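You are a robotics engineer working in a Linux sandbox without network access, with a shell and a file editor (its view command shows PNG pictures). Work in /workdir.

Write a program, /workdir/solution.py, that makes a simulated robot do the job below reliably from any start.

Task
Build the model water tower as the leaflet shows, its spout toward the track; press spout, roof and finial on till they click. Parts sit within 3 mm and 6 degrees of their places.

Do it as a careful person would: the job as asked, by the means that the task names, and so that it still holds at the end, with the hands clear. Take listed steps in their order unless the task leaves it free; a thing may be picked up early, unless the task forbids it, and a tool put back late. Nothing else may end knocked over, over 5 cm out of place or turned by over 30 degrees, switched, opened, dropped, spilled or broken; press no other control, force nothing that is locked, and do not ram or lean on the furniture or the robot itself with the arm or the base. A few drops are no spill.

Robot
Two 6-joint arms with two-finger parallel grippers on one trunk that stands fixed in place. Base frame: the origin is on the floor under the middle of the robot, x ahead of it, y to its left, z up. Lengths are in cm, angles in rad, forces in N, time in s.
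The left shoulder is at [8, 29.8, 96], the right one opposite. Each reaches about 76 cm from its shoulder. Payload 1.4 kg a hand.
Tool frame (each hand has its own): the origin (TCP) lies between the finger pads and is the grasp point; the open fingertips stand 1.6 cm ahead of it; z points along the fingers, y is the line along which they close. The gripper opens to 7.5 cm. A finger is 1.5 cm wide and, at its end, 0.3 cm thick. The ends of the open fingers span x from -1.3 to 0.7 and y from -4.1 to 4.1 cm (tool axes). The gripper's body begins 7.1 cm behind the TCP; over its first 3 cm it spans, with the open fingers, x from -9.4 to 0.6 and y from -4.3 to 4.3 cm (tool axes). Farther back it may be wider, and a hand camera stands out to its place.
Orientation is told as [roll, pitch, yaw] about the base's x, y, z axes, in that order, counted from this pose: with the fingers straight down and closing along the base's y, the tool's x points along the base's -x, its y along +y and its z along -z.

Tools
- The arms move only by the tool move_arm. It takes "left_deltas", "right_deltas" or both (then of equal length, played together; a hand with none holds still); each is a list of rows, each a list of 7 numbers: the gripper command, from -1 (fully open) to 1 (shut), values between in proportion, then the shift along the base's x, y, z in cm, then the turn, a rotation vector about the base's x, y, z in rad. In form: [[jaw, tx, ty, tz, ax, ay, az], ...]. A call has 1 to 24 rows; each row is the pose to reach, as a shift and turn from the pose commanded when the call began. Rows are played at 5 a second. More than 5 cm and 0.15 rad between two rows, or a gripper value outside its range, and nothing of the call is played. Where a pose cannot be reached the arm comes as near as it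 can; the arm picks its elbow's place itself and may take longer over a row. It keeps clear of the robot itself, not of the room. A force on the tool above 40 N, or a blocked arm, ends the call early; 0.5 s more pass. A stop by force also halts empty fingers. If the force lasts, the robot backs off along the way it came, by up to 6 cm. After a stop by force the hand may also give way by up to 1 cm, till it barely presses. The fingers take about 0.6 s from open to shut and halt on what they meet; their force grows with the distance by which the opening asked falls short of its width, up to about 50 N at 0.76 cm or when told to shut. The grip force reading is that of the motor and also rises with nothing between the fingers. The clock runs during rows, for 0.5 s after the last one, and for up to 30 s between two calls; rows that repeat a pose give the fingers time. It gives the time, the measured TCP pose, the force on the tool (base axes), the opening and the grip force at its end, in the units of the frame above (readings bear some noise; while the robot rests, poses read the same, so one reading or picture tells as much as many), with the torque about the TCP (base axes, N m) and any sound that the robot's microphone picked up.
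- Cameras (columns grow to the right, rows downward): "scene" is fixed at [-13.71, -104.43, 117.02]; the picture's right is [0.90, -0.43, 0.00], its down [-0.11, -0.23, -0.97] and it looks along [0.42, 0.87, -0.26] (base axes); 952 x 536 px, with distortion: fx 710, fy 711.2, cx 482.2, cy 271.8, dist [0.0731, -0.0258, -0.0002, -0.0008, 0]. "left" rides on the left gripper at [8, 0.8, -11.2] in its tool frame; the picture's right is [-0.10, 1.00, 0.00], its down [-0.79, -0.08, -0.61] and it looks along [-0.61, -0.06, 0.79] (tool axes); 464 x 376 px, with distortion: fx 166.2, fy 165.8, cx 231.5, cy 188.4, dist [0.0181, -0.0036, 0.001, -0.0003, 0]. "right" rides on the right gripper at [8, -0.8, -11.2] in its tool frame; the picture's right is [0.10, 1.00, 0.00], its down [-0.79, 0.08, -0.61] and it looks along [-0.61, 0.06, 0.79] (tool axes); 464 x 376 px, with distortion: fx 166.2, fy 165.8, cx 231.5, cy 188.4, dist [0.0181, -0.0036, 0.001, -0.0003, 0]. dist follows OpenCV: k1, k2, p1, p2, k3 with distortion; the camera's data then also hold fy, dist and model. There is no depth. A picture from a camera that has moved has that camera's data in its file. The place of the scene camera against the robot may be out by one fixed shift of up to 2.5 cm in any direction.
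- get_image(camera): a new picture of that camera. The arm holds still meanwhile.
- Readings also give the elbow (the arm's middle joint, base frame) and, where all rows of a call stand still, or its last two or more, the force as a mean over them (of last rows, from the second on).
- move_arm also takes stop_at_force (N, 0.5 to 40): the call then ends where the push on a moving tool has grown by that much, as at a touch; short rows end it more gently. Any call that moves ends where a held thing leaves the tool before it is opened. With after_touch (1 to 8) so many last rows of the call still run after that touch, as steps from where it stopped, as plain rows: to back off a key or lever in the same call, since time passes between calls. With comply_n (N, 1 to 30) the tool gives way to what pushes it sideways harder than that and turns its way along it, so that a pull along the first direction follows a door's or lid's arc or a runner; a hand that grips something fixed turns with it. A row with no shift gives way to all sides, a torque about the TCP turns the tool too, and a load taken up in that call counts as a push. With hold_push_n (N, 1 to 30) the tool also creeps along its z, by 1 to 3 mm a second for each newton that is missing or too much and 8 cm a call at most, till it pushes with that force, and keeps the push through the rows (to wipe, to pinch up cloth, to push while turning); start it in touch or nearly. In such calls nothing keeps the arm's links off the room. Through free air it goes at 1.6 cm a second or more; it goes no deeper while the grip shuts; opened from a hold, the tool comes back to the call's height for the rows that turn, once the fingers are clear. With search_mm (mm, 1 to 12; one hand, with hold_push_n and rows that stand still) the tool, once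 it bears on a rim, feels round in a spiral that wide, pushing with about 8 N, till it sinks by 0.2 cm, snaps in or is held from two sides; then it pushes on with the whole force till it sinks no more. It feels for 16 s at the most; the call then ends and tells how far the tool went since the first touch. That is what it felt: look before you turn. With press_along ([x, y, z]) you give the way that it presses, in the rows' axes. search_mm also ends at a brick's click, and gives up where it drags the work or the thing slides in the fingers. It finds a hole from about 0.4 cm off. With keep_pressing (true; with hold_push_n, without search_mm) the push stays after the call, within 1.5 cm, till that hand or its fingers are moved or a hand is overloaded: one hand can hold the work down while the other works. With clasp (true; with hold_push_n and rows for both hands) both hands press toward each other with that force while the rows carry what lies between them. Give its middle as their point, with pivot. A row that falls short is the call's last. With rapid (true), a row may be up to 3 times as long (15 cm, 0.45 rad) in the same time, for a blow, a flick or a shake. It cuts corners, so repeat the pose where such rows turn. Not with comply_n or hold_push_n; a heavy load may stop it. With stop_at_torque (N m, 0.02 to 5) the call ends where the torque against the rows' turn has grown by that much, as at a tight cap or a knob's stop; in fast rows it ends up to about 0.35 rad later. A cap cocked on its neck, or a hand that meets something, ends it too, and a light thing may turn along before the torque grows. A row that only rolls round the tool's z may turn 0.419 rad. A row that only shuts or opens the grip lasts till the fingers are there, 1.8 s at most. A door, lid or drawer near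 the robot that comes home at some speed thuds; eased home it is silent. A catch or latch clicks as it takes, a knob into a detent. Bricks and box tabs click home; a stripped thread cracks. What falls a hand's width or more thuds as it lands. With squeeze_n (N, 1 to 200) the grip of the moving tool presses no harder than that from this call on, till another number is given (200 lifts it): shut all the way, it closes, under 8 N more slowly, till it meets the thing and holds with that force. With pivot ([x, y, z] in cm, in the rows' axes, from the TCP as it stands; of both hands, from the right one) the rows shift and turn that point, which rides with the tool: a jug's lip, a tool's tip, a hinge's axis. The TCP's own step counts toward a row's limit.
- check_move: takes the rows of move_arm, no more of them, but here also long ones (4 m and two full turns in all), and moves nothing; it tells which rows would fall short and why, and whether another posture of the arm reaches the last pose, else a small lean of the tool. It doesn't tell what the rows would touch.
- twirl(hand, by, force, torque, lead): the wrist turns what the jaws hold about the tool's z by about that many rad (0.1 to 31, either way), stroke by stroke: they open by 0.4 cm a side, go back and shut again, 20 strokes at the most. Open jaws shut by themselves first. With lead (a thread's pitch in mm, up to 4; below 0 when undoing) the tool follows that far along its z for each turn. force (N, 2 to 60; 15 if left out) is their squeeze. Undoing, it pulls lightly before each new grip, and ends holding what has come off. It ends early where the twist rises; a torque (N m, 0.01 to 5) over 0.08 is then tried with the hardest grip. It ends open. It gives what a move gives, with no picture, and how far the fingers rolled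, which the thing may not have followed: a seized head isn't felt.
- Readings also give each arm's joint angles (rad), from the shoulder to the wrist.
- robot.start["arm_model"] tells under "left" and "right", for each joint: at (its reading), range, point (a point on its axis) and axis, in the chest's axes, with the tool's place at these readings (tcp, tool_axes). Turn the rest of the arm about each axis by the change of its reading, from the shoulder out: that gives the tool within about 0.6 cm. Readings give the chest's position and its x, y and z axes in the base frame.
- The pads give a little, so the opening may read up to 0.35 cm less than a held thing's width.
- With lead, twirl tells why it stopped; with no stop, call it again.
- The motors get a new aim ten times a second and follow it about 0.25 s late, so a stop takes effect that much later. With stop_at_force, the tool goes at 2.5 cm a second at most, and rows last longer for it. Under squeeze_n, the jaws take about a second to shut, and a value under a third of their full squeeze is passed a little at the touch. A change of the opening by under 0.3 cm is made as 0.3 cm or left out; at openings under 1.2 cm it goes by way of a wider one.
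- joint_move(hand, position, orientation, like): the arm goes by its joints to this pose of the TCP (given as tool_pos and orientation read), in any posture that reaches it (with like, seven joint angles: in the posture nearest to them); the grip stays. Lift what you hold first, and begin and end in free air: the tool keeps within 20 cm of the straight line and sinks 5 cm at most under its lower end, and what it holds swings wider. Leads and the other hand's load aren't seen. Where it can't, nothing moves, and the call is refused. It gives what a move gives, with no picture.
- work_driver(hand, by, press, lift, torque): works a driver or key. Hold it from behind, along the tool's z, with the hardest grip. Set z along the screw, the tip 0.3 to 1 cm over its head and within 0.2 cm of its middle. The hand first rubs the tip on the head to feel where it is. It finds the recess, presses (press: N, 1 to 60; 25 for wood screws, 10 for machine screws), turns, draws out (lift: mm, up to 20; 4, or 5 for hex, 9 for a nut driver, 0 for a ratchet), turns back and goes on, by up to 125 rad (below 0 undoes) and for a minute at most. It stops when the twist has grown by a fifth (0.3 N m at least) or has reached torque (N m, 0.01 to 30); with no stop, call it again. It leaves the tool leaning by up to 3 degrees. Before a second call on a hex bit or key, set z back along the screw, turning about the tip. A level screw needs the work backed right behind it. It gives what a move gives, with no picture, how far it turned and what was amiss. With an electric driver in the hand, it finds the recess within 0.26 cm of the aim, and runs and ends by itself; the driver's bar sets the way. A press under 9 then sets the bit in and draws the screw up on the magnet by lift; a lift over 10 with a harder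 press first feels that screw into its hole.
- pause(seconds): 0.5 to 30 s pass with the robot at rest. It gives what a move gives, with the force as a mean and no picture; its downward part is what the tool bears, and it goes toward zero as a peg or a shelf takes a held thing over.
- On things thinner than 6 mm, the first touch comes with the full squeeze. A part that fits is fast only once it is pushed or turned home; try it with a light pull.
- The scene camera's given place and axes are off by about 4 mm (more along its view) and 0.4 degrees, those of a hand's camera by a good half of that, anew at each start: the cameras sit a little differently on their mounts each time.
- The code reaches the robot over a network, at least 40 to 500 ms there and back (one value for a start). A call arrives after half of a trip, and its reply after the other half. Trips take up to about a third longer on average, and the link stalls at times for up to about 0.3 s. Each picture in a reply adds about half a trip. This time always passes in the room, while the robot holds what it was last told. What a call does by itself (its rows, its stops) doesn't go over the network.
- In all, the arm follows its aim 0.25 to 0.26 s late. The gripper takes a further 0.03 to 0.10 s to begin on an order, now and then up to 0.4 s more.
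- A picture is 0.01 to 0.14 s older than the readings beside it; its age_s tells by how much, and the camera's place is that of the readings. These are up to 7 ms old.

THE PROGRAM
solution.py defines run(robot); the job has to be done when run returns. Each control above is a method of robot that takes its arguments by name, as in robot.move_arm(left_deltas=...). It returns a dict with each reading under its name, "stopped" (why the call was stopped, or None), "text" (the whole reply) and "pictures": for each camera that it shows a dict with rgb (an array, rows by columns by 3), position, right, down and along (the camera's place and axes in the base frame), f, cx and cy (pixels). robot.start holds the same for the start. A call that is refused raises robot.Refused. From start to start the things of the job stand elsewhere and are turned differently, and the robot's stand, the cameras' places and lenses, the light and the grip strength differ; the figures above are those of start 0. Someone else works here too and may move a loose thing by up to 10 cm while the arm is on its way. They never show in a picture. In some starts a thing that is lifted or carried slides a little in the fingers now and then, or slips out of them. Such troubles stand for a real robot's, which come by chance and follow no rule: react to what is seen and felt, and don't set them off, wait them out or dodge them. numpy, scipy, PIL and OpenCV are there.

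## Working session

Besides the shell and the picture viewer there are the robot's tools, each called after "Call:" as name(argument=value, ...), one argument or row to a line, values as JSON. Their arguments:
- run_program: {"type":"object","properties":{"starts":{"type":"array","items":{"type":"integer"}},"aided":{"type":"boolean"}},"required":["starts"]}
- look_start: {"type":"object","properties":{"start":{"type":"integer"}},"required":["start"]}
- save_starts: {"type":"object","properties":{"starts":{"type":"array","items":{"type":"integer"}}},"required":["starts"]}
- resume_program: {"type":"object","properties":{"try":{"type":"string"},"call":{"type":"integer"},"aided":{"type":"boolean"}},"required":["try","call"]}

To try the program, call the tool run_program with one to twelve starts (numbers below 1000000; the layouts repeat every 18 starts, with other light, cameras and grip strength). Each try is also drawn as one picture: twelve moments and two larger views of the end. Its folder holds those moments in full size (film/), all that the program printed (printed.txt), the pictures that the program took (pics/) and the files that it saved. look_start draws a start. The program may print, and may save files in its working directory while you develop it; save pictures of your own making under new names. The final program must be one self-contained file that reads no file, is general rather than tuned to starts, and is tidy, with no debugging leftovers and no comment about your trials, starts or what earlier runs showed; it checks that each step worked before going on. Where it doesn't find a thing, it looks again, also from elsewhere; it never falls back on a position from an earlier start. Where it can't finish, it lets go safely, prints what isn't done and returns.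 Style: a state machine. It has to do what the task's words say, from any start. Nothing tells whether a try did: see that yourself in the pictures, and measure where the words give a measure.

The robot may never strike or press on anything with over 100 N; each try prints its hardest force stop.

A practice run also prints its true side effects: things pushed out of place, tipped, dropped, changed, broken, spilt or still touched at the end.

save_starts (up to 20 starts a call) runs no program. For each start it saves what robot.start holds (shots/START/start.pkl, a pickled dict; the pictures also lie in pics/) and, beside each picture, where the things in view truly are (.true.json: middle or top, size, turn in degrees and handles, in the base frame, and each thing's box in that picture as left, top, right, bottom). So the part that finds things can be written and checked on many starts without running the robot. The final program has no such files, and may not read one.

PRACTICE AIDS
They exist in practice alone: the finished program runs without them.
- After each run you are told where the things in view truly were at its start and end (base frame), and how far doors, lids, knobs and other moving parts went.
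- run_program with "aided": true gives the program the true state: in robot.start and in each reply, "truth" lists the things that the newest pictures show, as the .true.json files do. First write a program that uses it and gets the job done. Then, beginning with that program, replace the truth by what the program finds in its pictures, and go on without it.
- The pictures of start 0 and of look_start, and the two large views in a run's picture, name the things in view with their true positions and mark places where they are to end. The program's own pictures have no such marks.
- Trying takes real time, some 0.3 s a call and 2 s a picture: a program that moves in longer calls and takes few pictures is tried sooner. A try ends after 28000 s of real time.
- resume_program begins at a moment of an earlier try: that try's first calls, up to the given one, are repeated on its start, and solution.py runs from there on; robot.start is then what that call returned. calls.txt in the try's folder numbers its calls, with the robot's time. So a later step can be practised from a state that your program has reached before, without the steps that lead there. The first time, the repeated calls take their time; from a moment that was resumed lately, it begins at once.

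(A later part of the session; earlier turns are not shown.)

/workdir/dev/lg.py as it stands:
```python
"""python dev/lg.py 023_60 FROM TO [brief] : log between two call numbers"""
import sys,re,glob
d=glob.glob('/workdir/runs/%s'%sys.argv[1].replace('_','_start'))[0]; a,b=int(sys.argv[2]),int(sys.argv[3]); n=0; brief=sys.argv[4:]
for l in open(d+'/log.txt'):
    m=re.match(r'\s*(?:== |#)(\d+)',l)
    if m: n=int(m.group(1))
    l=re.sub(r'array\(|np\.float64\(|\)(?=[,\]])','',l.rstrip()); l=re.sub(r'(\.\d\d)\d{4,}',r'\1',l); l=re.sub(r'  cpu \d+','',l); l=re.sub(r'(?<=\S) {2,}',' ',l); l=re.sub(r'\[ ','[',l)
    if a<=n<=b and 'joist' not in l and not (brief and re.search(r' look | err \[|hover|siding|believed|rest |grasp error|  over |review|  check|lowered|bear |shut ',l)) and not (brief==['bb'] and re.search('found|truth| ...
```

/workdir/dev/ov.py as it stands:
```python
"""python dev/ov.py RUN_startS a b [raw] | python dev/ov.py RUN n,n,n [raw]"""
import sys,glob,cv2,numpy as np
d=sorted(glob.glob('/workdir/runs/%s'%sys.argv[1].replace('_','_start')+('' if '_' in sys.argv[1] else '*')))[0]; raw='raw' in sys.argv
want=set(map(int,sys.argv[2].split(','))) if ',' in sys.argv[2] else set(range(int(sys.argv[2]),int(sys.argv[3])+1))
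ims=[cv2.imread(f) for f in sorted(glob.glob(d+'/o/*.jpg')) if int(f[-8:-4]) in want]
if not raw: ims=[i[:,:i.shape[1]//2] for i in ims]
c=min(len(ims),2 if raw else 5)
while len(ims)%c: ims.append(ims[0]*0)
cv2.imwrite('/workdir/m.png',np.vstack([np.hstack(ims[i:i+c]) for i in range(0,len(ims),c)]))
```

```bash
cd /workdir && python dev/lg.py 043_210 870 1000 | cut -c1-190 | grep -v "^   #.*look" | head -120
```

```text
         finial err [-0. 0.1 0.05] y255 t0
         finial err [-0. 0.1 0.05] y255 t0
  grasp error [-0.048 -0.038 -0.04 0.002 0.004 0.002]
  shut 1.19 1.3 [-3.4 -2.9 -0.4]
== 875 PRESS finial mem 435/479
     bear right 4.0 [2.2 0.8 2.2] [-0.14 -0.1 -0.29 -0.002 0.008 0.001]
     bear right 8.0 [-5.7 -2.7 6.4] [-0.04 -0.05 -0.51 -0. 0.007 0.003]
     bear right 12.0 [-3.9 -1.7 11.9] [0.01 0.04 -0.62 -0.002 0.009 0.003]
   #879 TEXT heard: snap
     bear right 16.0 [0.9 0.9 17.5] [-0.14 -0.02 -0.86 0.001 0.007 0.003]
== 880 RELEASE finial mem 435/479
   #881 TRUE MOVE tank [56.5 -4.7 83.5] [56.1 -4.9 83.6] 48.0 1
         roof err [-0.06 0.24 -0.22] y12 t1
  lean -0.29
         roof err [-0.05 0.15 -0.11] y12 t1
  lean -0.18
         roof err [-0.06 0.07 -0.11] y12 t1
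  lean 0.01
== 892 CHECK finial mem 435/479
         finial err [0.13 0.13 -0.09] y256 t0
  check [0.109 0.06 -0.243 -0.002 0.019 0. ] lean -0.03
         ('footing', 1, 9.6, 74, 0.6, 0.73, 0.29, 'TAKEN') ('platform', 1, 8.6, 44, 0.51, 0.69, 0.42, 'TAKEN') finial err [-0.05 0.21 -0.09] y256 t0
  check [0.008 0.043 -0.156 0.012 0. -0. ] lean -0.01
== 896 CHOOSE finial mem 435/479
      truth [56.4 -4.7 89.4] (174.0, 0) est [56.32 -4.348 89.305] 68 0
== 896 INSPECT ladder mem 435/479
      review ladder 0.69/146 0.63/134
== 903 PLAN ladder mem 435/479
      truth [46.1 -33.5 79.2] (-93.0, 0) est [45.966 -33.193 79.244] -91 0
   plan [('left', [46. , -31.1, 85. ], [-0.02, -1. , 0.01], 0.3, 2.0, ('left', [59.6, -1.8, 85.4], [0.14, -0.99, 0. ], 0.3, 0.89] 9.91
== 903 TAKE ladder mem 436/479
         ladder err [0.01 0.16 0.05] y-11 t0
         ladder err [0.01 0.17 0.05] y-11 t0
         ladder err [0.01 0.17 0.05] y-11 t0
         ladder err [0.02 0.17 0.04] y-11 t0
         ladder err [0.02 0.16 0.05] y-11 t0
         ladder err [0.02 0.16 0.05] y-11 t0
  grasp error [-0.065 0.092 -0.299 0.005 0.002 -0.005]
  shut 0.24 0.3 [0.1 0.8 0.3]
         ladder err [0.02 0.17 0.35] y-10 t0
== 921 EXAMINE ladder mem 436/479
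      believed 187 ladder [47.688 -27.703 88.473] [-1. 0.008 0.009] 1.03/83 0.71/122 0.75/144
      found 63792 ladder [41.187 -24.451 88.513] [-0.416 -0.133 0.9 ] 0.00/0! 0.16/69! 0.34/76!
      found 416 ladder [39.665 -23.154 92.079] [-0.752 -0.005 0.659] 0.14/53! 0.00/0! 0.13/70!
== 929 PLAN ladder mem 436/479
   plan [('left', [46.2, -26.7, 94.7], [0.84, -0.53, 0. ], 0.24, None, ('left', [59.5, -2. , 85.8], [0.17, -0.99, 0.01], 0.24, 0.84] 5.49
== 929 FIT ladder mem 436/479
         ('ladder', 1, 15.0, 73, 0.44, 0.64, 0, 'TAKEN') ladder err [0.19 0.94 -0.25] y1 t0
         ladder err [0.21 0.61 -0.34] y-2 t2
         ladder err [-0. 0.5 -0.33] y-2 t1
         ladder err [-0.02 0.72 -0.44] y-2 t1
         ladder err [0.01 0.64 -0.39] y-1 t2
  hover [0. 0.] [-0.127 0.111 1.015 0.006 0. 0.001]
         ladder err [-0. 0.69 -0.35] y-1 t2
  hover [0. 0.] [-0.021 -0.112 0.961 -0.005 -0.003 0.003]
     over 0.15 sunk 0.12 [-2.1 0.6 1.7]
     over 0.4 sunk 0.37 [-2.2 0.4 1.2]
     home sunk 0.50 [-2.8 1.4 5.1] 87.64 []
         ladder err [-0.07 0.6 -0.36] y-2 t2
     seen sunk 0.34
== 955 RELEASE ladder mem 436/479
== 958 CHECK ladder mem 436/479
         ladder err [-0.01 0.43 -0.02] y-3 t4
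  check [0.218 -0.644 0.831 -0.077 -0.074 -0.018] lean -0.02
         ladder err [-0.18 0.24 -0.02] y-3 t4
  check [0.139 -0.678 0.833 -0.054 -0.088 -0.013] lean -0.03
         ladder err [-0.17 0.23 -0.01] y-3 t4
  check [0.152 -0.685 0.837 -0.053 -0.088 -0.014] lean -0.01
         ladder err [-0.27 0.24 -0.04] y-3 t4
  check [0.316 -0.669 0.831 -0.048 -0.131 -0.065] lean -0.00
check: the ladder does not sit in its place
== 972 RECOVER ladder mem 436/479
== 972 CHOOSE ladder mem 436/479
      truth [59.8 -4.6 80.4] (-85.0, 4) est [59.37 -4.185 80.349] -86 8
== 972 INSPECT ladder mem 436/479
      believed (12, 'ladder', [59.414, -4.261, 80.335], [-0.118, 0.023, 0.993], '0.54/27 0.66/19')
      NOT found 12 ladder [59.414 -4.261 80.335] [-0.118 0.023 0.993] 0.54/27 0.66/19
      NOT found 11 ladder [59.758 -3.842 79.545] [-0.093 0.023 0.995] 0.43/35 0.62/19
inspect: the ladder is not where it was
== 976 RECOVER ladder mem 452/479
== 976 SURVEY ladder mem 452/479
      review footing 0.64/190 0.66/226 0.90/88 0.58/111
      review trestle rack 0.77/160 0.74/72 0.73/245 0.81/255
      review tank rack 0.90/87 0.79/137 0.69/161 0.67/130
      review leaflet 0.90/30 0.87/80 0.38/24! 0.81/47
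      review platform 0.73/27 0.52/43 0.00/0! 0.00/0!
      review bent 0.54/27 0.34/29! 0.00/0! 0.56/17
      review bent 0.69/4! 0.62/17 0.00/0! 0.00/0!
      review tank 0.85/22 0.76/38 0.00/0! 0.00/0!
      review roof 0.77/23 0.74/31 0.00/0! 0.00/0!
      review spout 0.66/25 0.56/36 0.00/0! 0.00/0!
      review frost casing 0.04/2! 0.60/5! 0.00/0! 0.30/6!
      review finial 0.46/6! 0.00/0! 0.00/0! 0.00/0!
      found 18 ladder [21.834 20.25 77.608] [0.146 0.353 0.924] 0.40/63 0.19/15! 0.49/67
      found 16 ladder [21.308 17.369 72.765] [0.002 1. -0.015] 0.40/80 0.58/63 0.35/44!
== 994 CHOOSE ladder mem 435/501
      truth [59.8 -4.6 80.4] (-85.0, 4) est [21.834 20.25 77.608] 105 22
== 994 INSPECT ladder mem 435/501
      believed (-38, 'ladder', [21.84 , 20.246, 77.607], [0.146, 0.353, 0.924], '0.17/73! 0.03/75!')
      NOT found 19 ladder [21.528 13.23 73.117] [-0.026 -0.999 -0.024] 0.61/89 0.33/59!
      NOT found 19 ladder [21.68 12.97 73.086] [0.01 0.999 -0.047] 0.52/86 0.41/64
inspect: the ladder is not where it was
== 998 RECOVER ladder mem 428/501
```

```bash
cd /workdir && python dev/lg.py 043_210 925 972 | cut -c1-190 | grep  "^   #.*look\|err" | head -40; ls runs/043_start210/o | awk -F. '$1>925 && $1<975' | tr '\n' ' '
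```

```text
   #926 look r tre[0.71/161] foo[0.76/152]
   #929 look r tre[0.87/101] foo[0.72/120]
   #933 look l ladder[0.64/75 s13]
         ('ladder', 1, 15.0, 73, 0.44, 0.64, 0, 'TAKEN') ladder err [0.19 0.94 -0.25] y1 t0
   #937 look r foo[0.83/169] tan[0.82/75] ladder[0.68/98]
   #938 look l ladder[0.60/75]
         ladder err [0.21 0.61 -0.34] y-2 t2
   #940 look r foo[0.83/175] tan[0.82/75] ladder[0.88/27]
   #941 look l ladder[0.51/77]
         ladder err [-0. 0.5 -0.33] y-2 t1
   #943 look r foo[0.83/174] tan[0.82/75] ladder[0.61/46]
   #944 look l ladder[0.51/77]
         ladder err [-0.02 0.72 -0.44] y-2 t1
   #946 look r foo[0.82/175] tan[0.82/75] ladder[0.77/36]
   #947 look l ladder[0.56/77]
         ladder err [0.01 0.64 -0.39] y-1 t2
   #949 look r foo[0.82/173] tan[0.81/75] ladder[0.65/43]
   #950 look l ladder[0.56/77]
         ladder err [-0. 0.69 -0.35] y-1 t2
   #954 look r foo[0.82/173] tan[0.82/75] ladder[0.76/55]
   #955 look l foo[0.47/13] ladder[0.63/78]
         ladder err [-0.07 0.6 -0.36] y-2 t2
   #959 look l foo[0.53/44] tre[0.62/81 s9] atform[0.60/54] ladder[0.65/86 s11]
   #960 look r foo[0.82/172] tre[0.86/91] atform[0.52/49] ladder[0.62/30 s9]
         ladder err [-0.01 0.43 -0.02] y-3 t4
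   #965 look r foo[0.87/185] atform[0.62/58] ladder[0.89/11]
         ladder err [-0.18 0.24 -0.02] y-3 t4
   #969 look r foo[0.65/109] atform[0.73/57] ladder[!0.35/18]
         ladder err [-0.17 0.23 -0.01] y-3 t4
   #972 look r foo[0.73/213] tre[0.69/35] atform[0.51/40] ladder[0.59/54]
         ladder err [-0.27 0.24 -0.04] y-3 t4
0933.jpg 0937.jpg 0938.jpg 0940.jpg 0941.jpg 0943.jpg 0944.jpg 0946.jpg 0947.jpg 0949.jpg 0950.jpg 0954.jpg 0955.jpg 0959.jpg 0960.jpg 0965.jpg 0969.jpg 0972.jpg 
```

```bash
cd /workdir && python dev/ov.py 043_210 933,937,946,947,960,972
```

```text
(no output)
```

View /workdir/m.png

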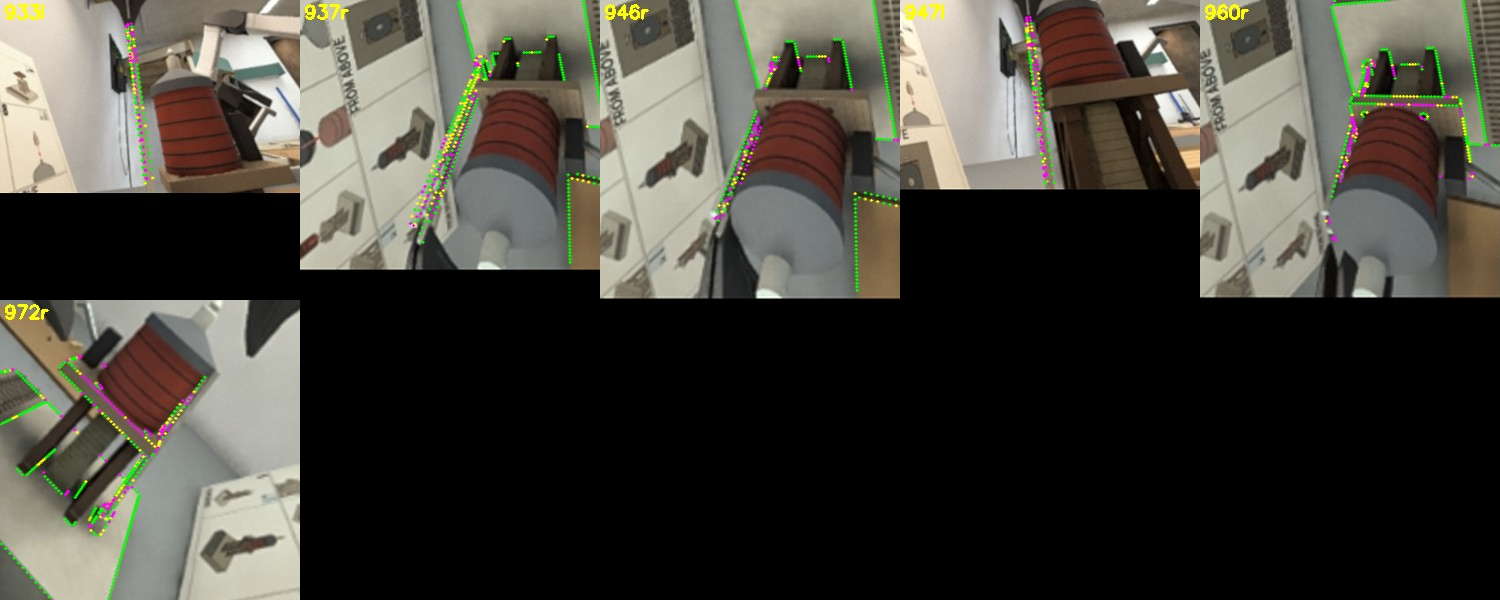

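```bash
cd /workdir && f(){ python dev/lg.py $1 $2 $3 | grep -E "^==|hover|over 0.7|home|seen|err|fit:|plan" | awk '/ladder err/{e=$0;next} /hover/{h=$0; next} /over 0.7|home|seen/{sub(/.*ladder err/,"",e); print h,"|",e,"|",$0;next} {print}' | cut -c1-210; }; f 043_206 700 799; f 043_211 650 816; f 043_216 600 655
```

```text
== 706 PLAN ladder mem 484/484
   plan [('left', [45.7, 27.1, 82. ], [-0.14, -0.07, -0.99], 0.22, None, ('left', [48.4, 5.4, 82.8], [0.35, -0.93, -0.14], 0.22, 0.82] 4.84
== 706 FIT ladder mem 484/484
  hover [0. 0.] [0.068 -0.044 0.963 0.002 -0.002 -0. ] |  [-0.07 0.45 0.15] y-3 t1 |      over 0.7 sunk 0.04 [-1.6 1.2 4.5]
  hover [-0.04 0.04] [-0.082 0.088 1.068 0.003 -0.002 -0.002] |  [-0.12 0.48 0.15] y-2 t1 |      over 0.7 sunk 0.02 [-2.4 1.7 4.7]
  hover [0. 0.] [0.052 -0.08 1.072 -0. -0.003 -0. ] |  [-0.19 0.34 0.15] y-2 t0 |      over 0.7 sunk 0.03 [-2.4 0. 5.5]
  hover [0. 0.04] [-0.053 -0.07 1.118 0.003 0.002 -0.004] |  [-0.06 0.52 0.2 ] y-2 t1 |      over 0.7 sunk 0.03 [-1.8 1.5 5. ]
  hover [0. 0.12] [-0.087 0.107 1.102 0. 0.003 0.001] |  [-0.19 0.51 0.18] y-2 t1 |      over 0.7 sunk 0.01 [-2.1 0.2 4.5]
  hover [0.08 -0.24] [0.031 -0.277 0.995 -0.001 0.001 -0.004] |  [-0.18 0.63 0.18] y-2 t1 |      over 0.7 sunk 0.01 [-1.4 1.5 5. ]
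  hover [-0.08 0.28] [-0.115 0.283 1.137 -0.003 0.002 -0.003] |  [-0.22 0.61 0.22] y-2 t1 |      over 0.7 sunk 0.07 [-4.3 3.5 6.8]
  hover [0.04 0.08] [-0.038 0.115 0.966 -0.005 0.006 -0. ] |  [-0.12 0.55 0.25] y-1 t3 |      over 0.7 sunk 0.54 [-0.5 1.4 2.4]
  hover [0.04 0.08] [-0.038 0.115 0.966 -0.005 0.006 -0. ] |  [-0.12 0.55 0.25] y-1 t3 |      home sunk 0.70 [-3. 2. 5.5] 84.55 [85.23, 85.24, 85.22, 85.22, 85.26, 85.25, 85.18]
== 791 RELEASE ladder mem 484/484
== 794 CHECK ladder mem 484/484
== 796 CHOOSE ladder mem 484/484
== 796 FINISH ladder mem 484/484
== 658 PLAN ladder mem 562/616
   plan [('left', [47.9, -16. , 88.8], [0.95, -0.06, -0.31], 0.24, None, ('left', [45.1, 8.8, 83.3], [-0.11, -0.94, -0.31], 0.24, 0.84] 5.50
== 658 FIT ladder mem 562/616
  hover [0. 0.] [-0.007 -0.061 0.898 -0.003 -0. 0. ] |  [0.08 0.21 -0.02] y-2 t0 |      over 0.7 sunk 0.13 [-4.4 -0.2 5.4]
  hover [0. 0.04] [0.036 -0.045 1.169 -0.008 0.001 -0.002] |  [0.13 0.25 0.05] y-2 t0 |      over 0.7 sunk 0.13 [-3. 0.3 5.2]
  hover [0. 0.08] [-0.04 0.132 1.065 0.004 0.003 0. ] |  [0.06 0.16 0.05] y-2 t0 |      over 0.7 sunk 0.21 [-3.5 2.3 7. ]
  hover [0.04 0.08] [-0.053 -0.094 0.95 -0.01 0.004 -0.001] |  [0.06 0.12 0.03] y-2 t0 |      over 0.7 sunk 0.12 [-1.4 -0.5 4.3]
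  hover [0.04 0.08] [0.074 0.069 1.148 0.003 -0.006 -0.005] |  [-0.07 -0. 0.02] y-3 t1 |      over 0.7 sunk 0.04 [-1.4 0.2 6. ]
  hover [-0.08 0.04] [0.046 0.014 1.206 0.006 -0.005 0.005] |  [0. 0.02 0.08] y-3 t1 |      over 0.7 sunk 0.11 [0. 4.6 8.5]
  hover [0. -0.24] [0.045 -0.177 1.123 0.006 -0.003 -0.003] |  [0.02 -0.07 0.09] y-3 t0 |      over 0.7 sunk 0.05 [-1.5 1.3 6.5]
  hover [-0.12 0.08] [-0.178 -0.095 1.244 -0.008 -0. -0.004] |  [0.02 -0. 0.02] y-3 t1 |      over 0.7 sunk 0.11 [-1.5 0.2 5.7]
  hover [0. 0.2] [-0.138 0.21 0.91 -0.003 0.004 0.002] |  [-0.02 0.07 0.08] y-3 t1 |      over 0.7 sunk 0.19 [0.2 0.7 4.2]
  hover [0.04 0.2 ] [0.015 0.083 1.158 -0. 0.004 -0.004] |  [0.04 0.02 0.02] y-4 t1 |      over 0.7 sunk 0.22 [0.1 0.9 4.3]
  hover [0.04 0.28] [-0.035 0.218 1.004 -0.002 -0.005 0.006] |  [0.04 -0.03 0.07] y-3 t1 |      over 0.7 sunk 0.10 [-1.4 0.3 3.5]
  hover [-0.04 -0.28] [-0.02 -0.243 1.173 -0. -0.001 -0.002] |  [-0.02 -0. 0.04] y-3 t1 |      over 0.7 sunk 0.09 [-2.2 1. 4.7]
fit: the ladder does not go in
== 776 RECOVER ladder mem 562/616
== 778 CHOOSE ladder mem 562/616
== 778 EXAMINE ladder mem 562/616
== 788 PLAN ladder mem 574/616
   plan [('left', [44.9, 19.5, 89.1], [0.32, -0.9 , -0.29], 0.24, None, ('left', [45.1, 8.7, 83.2], [-0.13, -0.95, -0.29], 0.24, 0.84] 9.38
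== 788 FIT ladder mem 574/618
  hover [0.12 0.24] [0.1 0.242 1.124 -0.003 0.004 0. ] |  [0.13 0.29 -0.01] y-2 t0 |      home sunk 0.83 [1.4 2.5 5.2] 83.02 []
== 809 RELEASE ladder mem 574/618
== 812 CHECK ladder mem 574/618
== 814 CHOOSE ladder mem 574/618
== 814 FINISH ladder mem 574/618
         roof err [0.03 -0.06 -0.12] y84 t0
== 605 CHECK finial mem 465/522
         finial err [0.04 -0.07 -0.01] y201 t0
== 607 CHOOSE finial mem 465/522
== 607 INSPECT ladder mem 465/522
== 615 PLAN ladder mem 465/522
   plan [('left', [52.4, -16.9, 82.6], [0.01, -0.95, -0.31], 0.3, 2.0, ('left', [61.6, 15.7, 83. ], [0.15, -0.94, -0.31], 0.3, 0.89] 7.98
== 615 TAKE ladder mem 465/522
  grasp error [-0.115 -0.012 -0.02 -0. 0.007 0. ]
== 629 PLAN ladder mem 465/522
   plan [('left', [52.4, -16.9, 84.7], [0.02, -0.95, -0.31], 0.31, None, ('left', [61.7, 15.6, 83. ], [0.15, -0.93, -0.32], 0.31, 0.90] 5.38
== 629 FIT ladder mem 465/522
  hover [0. 0.] [-0.044 -0.037 1.072 0.005 0.002 0.004] |  [-0. -0.03 0.06] y-1 t1 |      over 0.7 sunk 0.58 [0.2 0.4 0.6]
  hover [0. 0.] [-0.044 -0.037 1.072 0.005 0.002 0.004] |  [-0. -0.03 0.06] y-1 t1 |      home sunk 0.77 [0.3 0.8 3.1] 83.75 []
== 648 RELEASE ladder mem 465/522
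== 651 CHECK ladder mem 465/522
== 653 CHOOSE ladder mem 465/522
== 653 FINISH ladder mem 465/522
```

```bash
cd /workdir && for s in 217 211; do echo "#### $s"; python dev/lg.py 043_$s 200 500 | awk '/FIT spout/{on=1} /INSPECT tank/{on=0} on' | grep -E "^==|askew|pinch|snap|spout err|check|plan|sunk" | cut -c1-150 | tail -42; done
```

```text
#### 217
== 257 FIT spout mem 385/385
         ('platform', 1, 4.9, 33, 0.49, 0.55, 0.32, 'TAKEN') spout err [0.13 0.21 -0.16] y3 t2
         spout err [0.13 0.1 -0.05] y1 t2
         spout err [0.16 0.08 -0.1 ] y1 t2
         spout err [0.08 0.03 -0.09] y1 t2
         spout err [0.1 0.04 -0.01] y1 t1
         spout err [0.08 0.02 -0.06] y1 t1
     over 0.05 sunk -0.03 tipped 0.001 [-1.4 -0.5 0.4]
         spout err [0.09 0.02 -0.04] y1 t1
     over 0.17 sunk 0.02 tipped 0.026 [0.5 0.8 1.5]
         spout err [0.07 0.03 -0.09] y1 t1
     over 0.29 sunk 0.31 tipped -0.002 [0. 0.3 0.9]
         spout err [0.08 -0.08 -0.07] y1 t1
     over 0.41 sunk 0.38 tipped -0.001 [-1.3 -0.2 0.9]
         ('platform', 1, 8.3, 140, 0.71, 0.71, 0.0, 'TAKEN') spout err [0.08 -0.08 -0.1 ] y1 t1
     over 0.53 sunk 0.53 tipped 0.000 [0.3 -0.1 0.8]
         ('platform', 1, 8.3, 139, 0.7, 0.7, 0.0, 'TAKEN') spout err [0.06 -0.09 -0.07] y1 t1
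     over 0.65 sunk 0.60 tipped -0.001 [-0.5 0.1 1.1]
         spout err [0.05 -0.09 -0.1 ] y1 t1
     over 0.77 sunk 0.72 tipped 0.001 [-0.8 -0.4 0.1]
== 294 RELEASE spout mem 415/415
== 300 CHECK spout mem 431/431
         spout err [0.04 -0.04 -0.07] y3 t5
  check [0.029 0.003 0.152 -0.04 0.052 0.05 ] lean 0.04
== 302 CHOOSE spout mem 449/449
== 302 REGRIP spout mem 449/449
   plan [('right', [49.3, 4.6, 82.2], [0.04, 1. , -0.07], 4.12, 5.82)]
== 302 PRESS spout mem 449/449
         spout err [0.04 -0.05 -0.07] y3 t5
         spout err [0.05 -0.05 -0.07] y3 t5
         spout err [0.03 -0.04 -0.06] y3 t5
         spout err [0.03 -0.04 -0.06] y3 t5
     askew 0.049
     pinch 12 4.0 4.12 [-0.2 -0.7 0.6]
   #313 TEXT heard: snap
     pinch 25 3.88 4.12 [-0.8 -0.4 1.1]
== 315 CHECK spout mem 313/450
         spout err [-0.01 -0.03 0.26] y-6 t0
  check [0.031 -0.012 0.268 0.05 -0.036 -0.03 ] lean 0.02
         ('footing', 1, 7.1, 114, 0.56, 0.61, 0.51, 'TAKEN') spout err [-0.05 -0.03 0.09] y-6 t0
  check [-0.002 0.006 0.092 0.013 -0.032 -0.069] lean 0.02
== 322 CHOOSE spout mem 310/450
#### 211
         spout err [0.33 0.15 -0.09] y3 t4
         spout err [0.33 0.15 -0.09] y3 t4
     askew 0.056
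     pinch 12 3.98 4.11 [-0.6 -0.3 -0.8]
     pinch 25 3.94 4.11 [-0.1 0.6 -0.2]
     pinch 40 3.92 4.11 [0.3 -0.5 -0.8]
== 430 CHECK spout mem 517/593
         ('platform', 1, 18.3, 115, 0.63, 0.7, 0.37, 'TAKEN') spout err [0.19 -0.1 -0.02] y7 t0
  check [0.078 0.056 0.096 -0.051 0.102 0.122] lean 0.00
== 432 CHOOSE spout mem 517/593
== 432 CHECK platform mem 517/593
  check [-0.245 -0.192 0.107 0. 0.004 0.011] lean -0.02
check: there is no clear way for the right arm
== 434 RECOVER platform mem 517/593
== 437 CHOOSE platform mem 517/593
== 437 CHECK bent mem 517/593
  check [0.01 -0.028 0.003 -0.002 0.036 -0.006] lean 0.02
  check [-0.027 0.075 -0.023 0.011 0.006 0.024] lean 0.05
== 443 CHOOSE bent mem 517/593
== 443 CHECK bent mem 517/593
  check [-0.069 0.047 0.036 -0.001 -0.003 0.013] lean 0.05
== 445 CHOOSE bent mem 517/593
== 445 CHECK platform mem 517/593
  check [0.08 -0.154 0.052 -0.004 0.001 0.012] lean 0.05
== 447 CHOOSE platform mem 517/593
== 447 REGRIP spout mem 517/593
   plan [('left', [36.8, 7.5, 82.4], [0.9 , 0.04, -0.43], 4.09, 5.79)]
== 447 PRESS spout mem 517/593
         ('spout', 1, 7.3, 43, 0.47, 0.65, 0.04, 'TAKEN') spout err [0.09 0.08 -0.13] y7 t0
         spout err [0.09 0.08 -0.14] y7 t0
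         spout err [0.1 0.08 -0.15] y7 t0
         spout err [0.11 0.07 -0.16] y7 t0
     askew -0.019
     pinch 12 3.96 4.09 [-0.1 0.5 1.9]
   #463 TEXT heard: snap
     pinch 25 3.85 4.09 [-0.2 0.3 -1.6]
== 465 CHECK spout mem 517/593
         spout err [0.13 0.11 -0.05] y6 t0
  check [0. -0.004 0.042 -0.003 -0. -0.036] lean 0.16
         ('spout', 1, 5.8, 59, 0.57, 0.7, 0.14, 'TAKEN') spout err [0.06 -0.04 0. ] y6 t0
  check [-0.016 0.001 0.064 -0.014 0.015 0.088] lean 0.09
== 470 CHOOSE spout mem 517/593
```

```bash
cd /workdir; ls; wc -l src/*; free -m; ps aux --sort=-rss | head -5
```

```text
dev
m.png
m1.png
m2.png
m3.png
m_casing.png
m_finial.png
m_roof.png
m_spout.png
pics
runs
shots
solution.py
src
src_bak1
src_bak10
src_bak11
src_bak2
src_bak3
src_bak4
src_bak5
src_bak6
src_bak7
src_bak8
src_bak9
start0
tmp
tt.py
      0 src/__pycache__
    182 src/a_geom.py
    179 src/b_shape.py
    264 src/c_view.py
    210 src/d_parts.py
    442 src/e_world.py
    301 src/f_move.py
    264 src/g_grasp.py
    319 src/h_find.py
      7 src/head.txt
    379 src/i_hands.py
    332 src/k_job.py
   2879 total
               total        used        free      shared  buff/cache   available
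Mem:            3984         387        3463          13         396        3596
Swap:              0           0           0
USER       PID %CPU %MEM    VSZ   RSS TTY      STAT START   TIME COMMAND
root         1  0.4  0.3  69256 16236 ?        S<Ll Dec26   5:35 /process_api --firecracker-init --addr 0.0.0.0:2024 --max-ws-buffer-size 32768 --block-local-connections --log-vsock-port 5002 --control-vsock-port 5001 --listen-vsock-port 2024 --tcp-readiness-only --auth-required
agent     4382  0.0  0.1   7112  4236 ?        R    07:27   0:00 ps aux --sort=-rss
agent      444  0.0  0.0   6112  3568 ?        Ss   Dec26   0:14 bash /dev/fd/3wc: src/__pycache__: Is a directory
```

```bash
cd /workdir; cat src/k_job.py
```

```text
from i_hands import *
from enum import Enum
from functools import partial

# ----------------------------------------------------------------------------
# The state machine
# ----------------------------------------------------------------------------
State = Enum("State", "SURVEY CHOOSE INSPECT PLAN TAKE EXAMINE SET_DOWN FIT REGRIP PRESS RELEASE CHECK RECOVER FINISH")
MOST_TROUBLES = 16
TABLE_AREA = (22, -48), (85, 52)


def search_order(body):
    """What is plugged in comes first, then the loose parts by how much they show: each explains away its pixels."""
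    return not body.base, -body.shape.radius * (0.7 if body.part is CASING else 1)


class Builder(Hands):
    """Each state has a method of its name that does its work and gives the next state.

    body is the part that is worked on, hold the grip that the next state uses;
    unsure tells that it could not be made out how the body sits in the fingers,
    again that the latest trouble is the same as the one before.
    """

    def __init__(self, robot):
        super().__init__(robot)
        self.body = self.hold = self.trouble = None
        self.troubles = self.surveys = self.straightenings = 0
        self.unsure = self.again = False

    def build(self, state=State.SURVEY):
        while state:
            self.entering(state)  #DBG
            try:
                state = getattr(self, "on_" + state.name.lower())()
            except Exception as trouble:
                print("%s: %s" % (state.name.lower(), trouble))
                isinstance(trouble, Trouble) or print("CRASH " + traceback.format_exc())  #DBG
                if self.hold and (type(trouble) is Trouble or state in (State.TAKE, State.REGRIP)):
                    self.hold.body.failed.append(self.hold)
                self.trouble, self.again = trouble, str(trouble) == str(self.trouble)
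                self.troubles += 0.5 if isinstance(trouble, Outdated) else 1
                state = State.RECOVER if self.troubles <= MOST_TROUBLES else State.FINISH

    # -- finding things
    def on_survey(self):
        """Looks the whole table over and finds what is not where it was believed to be."""
        views = []
        if not self.surveys:
            for arm in self.arms:
                views.append(self.photograph(arm))
                self.measure_fingers(views[-1])
        self.surveys += 1
        views += self.overview(self.surveys > 1)
        unseen = [body for body in self.landmarks + [self.leaflet] if not self.review(body, views, TABLE_AREA)]
        for view, body in itertools.product(views, self.landmarks):
            if body not in unseen:
                self.measure(view, body)
        if unseen and unseen[0] in self.landmarks:
            raise Missing(unseen[0])
        right, left = self.trestle_rack.T[1, 3], self.tank_rack.T[1, 3]
        self.wall = left + 31
        for body in self.parts:
            if body.T is None and not self.step and self.slots(body):
                self.plug(body, self.trestle_rack, self.slots(body)[0], IN_SLOT)
        for body in sorted(self.parts, key=search_order):
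            if body.holder or (body.base and body.T is None):
                continue
            if not body.base:
                if not self.review(body, views, ((20, right - 18), (68, left + 22))):
                    self.lose(body)
            elif self.absent(self.glance(body, views), body) and not (body.part is CASING and self.platform.base):
                self.doubt([body])
        return State.SURVEY if self.surveys == 1 and len(self.known()) < len(self.bodies) else State.CHOOSE

    def doubt(self, bodies):
        """Those of the bodies that are built in have to be checked again."""
        for step in self.steps:
            step.checked &= step.body not in bodies

    def glance(self, body, views):
        """Follows the body in the nearest of the views, and gives these."""
        near = sorted(views, key=lambda view: norm(view.T[:3, 3] - body.centre))[:4]
        self.follow(near, body)
        print("      review", body.name, " ".join("%.2f/%.0f%s" % (f.match, f.count, "" if f.good else "!") for f in [view.fits[body] for view in near]))  #DBG
        return near

    def review(self, body, views, area):
        """Checks that the body is where it was; if not, looks for it, and takes what is plugged into it along.
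        Tells whether its place is known."""
        gone = body.T is None
        if not gone:
            near = self.glance(body, views)
            match, gone = overall([view.fits[body] for view in near]), self.absent(near, body)
            if not gone and (body.base or match > (0.55 if body.part.pinches else 0.45)):
                return True
        before = self.snapshot()
        self.stow_riders(body)
        due = body is self.body and all(base.T is not None for base in self.step.bases)
        if not self.locate(body, views, area, self.slots(body) + ([self.step.seat] if due else [])):
            self.restore(before)
            return not gone or bool(body.riders) and bool(body.part.pinches)
        self.place_riders(body)
        return True

    def on_choose(self):
        """Picks the first step that is not done, the body for it, and what it needs."""
        self.hold = None
        for step in self.steps:
            if step.body and not step.body.base:
                step.body, step.sat, step.clicked = None, False, False
            elif step.body is self.platform and not step.sits(step.body):
                step.checked = False
        step = next((step for step in self.steps if not step.done), None)
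        if step is None:
            if abs(self.lean) < 0.22 or self.straightenings == 3:
                return State.FINISH
            self.straightenings += 1
            step = max(self.steps, key=lambda step: step.seat[2, 3])
        held = next((arm.load for arm in self.arms if arm.load), None)
        spare = [body for body in self.parts if body.part is step.part and all(body is not s.body for s in self.steps)]
        self.step, self.body = step, held or step.body or min(spare, key=lambda body: body.T is None)
        if step.body and not step.checked:
            self.body = step.body
            return State.CHECK
        if self.body.T is None:
            raise Missing(self.body)
        return State.EXAMINE if held else State.REGRIP if step.body else State.INSPECT

    def on_inspect(self):
        """Takes a close look at the body and its neighbours, with the hand above it in case it is moved."""
        body, views, believed = self.body, [], self.body.centre
        floor = TABLE_Z if body.base else apply(body.T, body.shape.vertices)[:, 2].max() - 1
        for _ in range(2):
            views.append(self.close_view(body, views, (0.75, 1.05), floor=floor))
        area = believed[:2] - body.shape.radius - 2, believed[:2] + body.shape.radius + 2
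        near_seat = norm(believed - apply(self.step.seat, body.shape.centre)) < 2
        if not (self.review(body, views, area) if body.base else
                self.locate(body, views, area, [self.step.seat] * int(near_seat))):
            self.lose(body)
            body.decoys.append(believed)
            raise Missing(body)
        if norm(body.centre - believed) > 2.5:
            raise Outdated("the %s has moved" % body.name)
        if self.step.sits(body):
            return self.count_in(body)
        slot = next((slot for slot in self.slots(body) if body.part.alike(body.T, slot)), None)
        if slot is not None:
            body.base = self.trestle_rack
        elif not body.base:
            self.rest(body)
        for other in self.known([body]):
            if other in self.parts and not other.base and norm(other.centre - body.centre) < 12:
                self.follow(views, other)
        if body.part is CASING:
            self.tell_ends(body, views)
        return State.PLAN

    def tell_ends(self, casing, views):
        """Looks at the casing from more sides till it is clear which end is its foot."""
        evidence = sum(self.siding(view, casing) for view in views)
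        rises = (0.3, 0.5) if abs(casing.T[2, 2]) > 0.7 else (1.0, 1.3)
        while abs(evidence) < 1 and len(views) < 6:
            views.append(self.close_view(casing, views[-2:], rises, [casing]))
            evidence += self.siding(views[-1], casing)
        print("      upright", evidence, casing.T[:3, 2])  #DBG
        if evidence + 0.4 * casing.T[2, 2] < 0:
            self.reframe(casing, pose(rot(np.pi * X), casing.shape.high[2] * Z))

    # -- moving a part
    def on_plan(self):
        """Finds the holds that bring the body to its seat, or else to a free place."""
        body, step, self.hold = self.body, self.step, None
        plan = Plan(self, body, grips_of(body.part))
        holds = plan.to_seat(step.seat, step.entry) if body.part is step.part and not self.unsure else None
        self.unsure = False
        direct = bool(holds) and len(holds) == 2
        if holds is None:
            holds, self.troubles = plan.to_station(), self.troubles + 1
        if holds is None and not body.holder:
            holds = Plan(self, body, twisted_grips(body.part)).in_place()
        if holds is None or self.troubles > MOST_TROUBLES:
            raise Trouble("there is no way to move the %s" % body.name)
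        print("   plan", [(h.arm.name, h.tool[:3, 3].round(1), h.tool[:3, 2].round(2), float(h.width), h.opening and float(h.opening)) for h in holds], getattr(plan, "cost", None))  #DBG
        self.hold = holds[bool(body.holder)]
        return State.TAKE if not body.holder else State.FIT if direct else State.SET_DOWN

    def on_take(self):
        self.doubt(self.stack(self.body))
        self.take(self.body, self.hold)
        doubt = math.sqrt(self.cov.diagonal()[self.body.slot[:3]].sum())
        return State.EXAMINE if doubt > 0.16 else State.PLAN

    def on_examine(self):
        """Finds out, with the other hand's camera, how the body sits in the fingers."""
        body, arm = self.body, self.body.holder
        self.hold_up(arm)
        views = self.look([arm])
        with suppress(Trouble):
            for _ in range(2):
                views.append(self.close_view(body, views, (0.45, 0.75, 1.05)))
        if not body.holder:
            raise Missing(body)
        self.loosen(body, SLIPPED)
        self.unsure = not self.locate_held(body, views)
        return State.PLAN

    def on_set_down(self):
        self.troubles += 0.25
        self.set_down(self.body, self.hold)
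        return State.CHOOSE

    def on_fit(self):
        step, body = self.step, self.body
        self.fit(body, self.hold, step)
        step.body, step.checked, body.base = body, False, step.base
        steep = self.hold.arm.tool[2, 2] < -0.8 and step.part is not SPOUT
        return State.PRESS if step.to_press and steep else State.RELEASE

    def on_regrip(self):
        """Takes hold of a fitted body from above; for the spout, only finds the hold."""
        self.sway(0.1)
        pinch = self.body.part is SPOUT
        body, grips = (self.platform, spout_pinches()) if pinch else (self.body, press_grips(self.body.part))
        holds = Plan(self, body, grips, 0 * Z).in_place()
        if holds is None:
            self.step.presses += 1
            raise Trouble("there is no way to press the %s" % self.body.name)
        self.hold = holds[0]
        print("   plan", [(h.arm.name, h.tool[:3, 3].round(1), h.tool[:3, 2].round(2), h.width, h.opening) for h in holds[:1]])  #DBG
        if not pinch:
            self.grasp(body, self.hold)
            body.base = self.step.base
        return State.PRESS

    def on_press(self):
        step, body = self.step, self.body
        step.checked = False
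        if body.holder:
            self.bear(body.holder, body.centre)
        else:
            self.pinch_home(body, self.hold)
        self.loosen(body, spread([0.05, 0.05, 0.1], 0.01))
        step.presses += 1
        if not step.clicked:
            self.hold.body.failed.append(self.hold)
            self.doubt(step.bases)
        return State.RELEASE if body.holder else State.CHECK

    def on_release(self):
        if self.platform.base and self.body.part is not LADDER:
            self.straighten(self.hold.arm, self.step)
        self.release(self.body, self.hold)
        self.sway(0.15)
        return State.CHECK

    def on_check(self):
        """Looks whether the body sits in its seat; if it does not, it counts as loose again."""
        step, body, self.hold = self.step, self.body, None
        focus = [self.platform] * bool(self.platform.base) + step.bases + [body]
        near = [arm for arm in self.arms if norm(arm.camera[:3, 3] - body.centre) < 30]
        views = self.look(near, focus) if near else []
        print("  check", step.offset(body), "lean %.2f" % self.lean)  #DBG
        while len(views) < 2 or len(views) < 5 and not (seen(views, body) and step.sits(body)):
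            self.loosen(body, ROCKED * (len(views) > 1))
            views.append(self.close_view(body, views[-2:], LOW_RISES, focus, step.anchors))
            print("  check", step.offset(body), "lean %.2f" % self.lean)  #DBG
        if self.absent(views, body) if step.sat else not seen(views, body):
            body.base = None
            raise Missing(body)
        if not step.sits(body) and not step.clicked:
            body.base = None
            raise Trouble("the %s does not sit in its place" % body.name)
        return self.count_in(body)

    def count_in(self, body):
        step = self.step
        step.body, step.sat, step.checked, body.base = body, True, True, step.base
        play = spread([0.05, 0.05, 0.12], 0.1 if body.part is SPOUT else 0.03)
        self.tie(body, step.base, nudged(body.T, -step.offset(body)), play)
        return State.CHOOSE

    # -- when things go wrong, and the end
    def free_hands(self):
        """Eases both hands off, lets go of what is fitted, and gets them out of whatever they are near."""
        for arm in sorted(self.arms, key=lambda arm: not arm.load):
            near = Room(self, arm, [arm.load]).clearance(arm.q, arm.width, self.load_of(arm)) < 0.8
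            if near or norm(gap(arm.sent, arm.read)[:3]) > 0.5:
                self.glide(arm, arm.read, 0.5)
            if arm.load and arm.load.base:
                opening = arm.width + 0.8
                self.let_go(arm.load)
                self.withdraw(arm, opening)
            elif near and arm.load:
                self.glide(arm, shifted(arm.sent, 1.5 * Z), 0.5)
            elif near:
                self.withdraw(arm, arm.width + 0.6)

    def on_recover(self):
        self.hold, missing = None, isinstance(self.trouble, Missing)
        if self.step and not isinstance(self.trouble, Outdated):
            touched = any(norm(arm.tool[:3, 3] - self.step.seat[:3, 3]) < 14 for arm in self.arms)
            if touched:
                self.doubt(self.step.bases + [self.body])
                self.sway(0.2)
        self.free_hands()
        for arm in self.arms * self.again:
            with suppress(Trouble):
                self.park(arm)
        return State.SURVEY if missing or not self.step else State.CHOOSE

    def on_finish(self):
        """Sets down what a hand still holds, takes both hands clear, and tells what is not done."""
        actions = [partial(act, arm) for act in (self.put_away, self.park) for arm in self.arms]
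        for action in [self.free_hands] + actions:
            try:
                action()
            except Exception as trouble:
                print("finish: %s" % trouble)
        undone = [step.part.name + (" (no click heard)" if step.done else "") for step in self.steps
                  if not step.done or step.click and not step.clicked]
        print("not done: " + ", ".join(undone) if undone else "the water tower is built")

    def put_away(self, arm):
        holds = arm.load and Plan(self, arm.load, grips_of(arm.load.part)).to_station()
        if holds:
            self.set_down(arm.load, holds[1])


def run(robot):
    Builder(robot).build()
```

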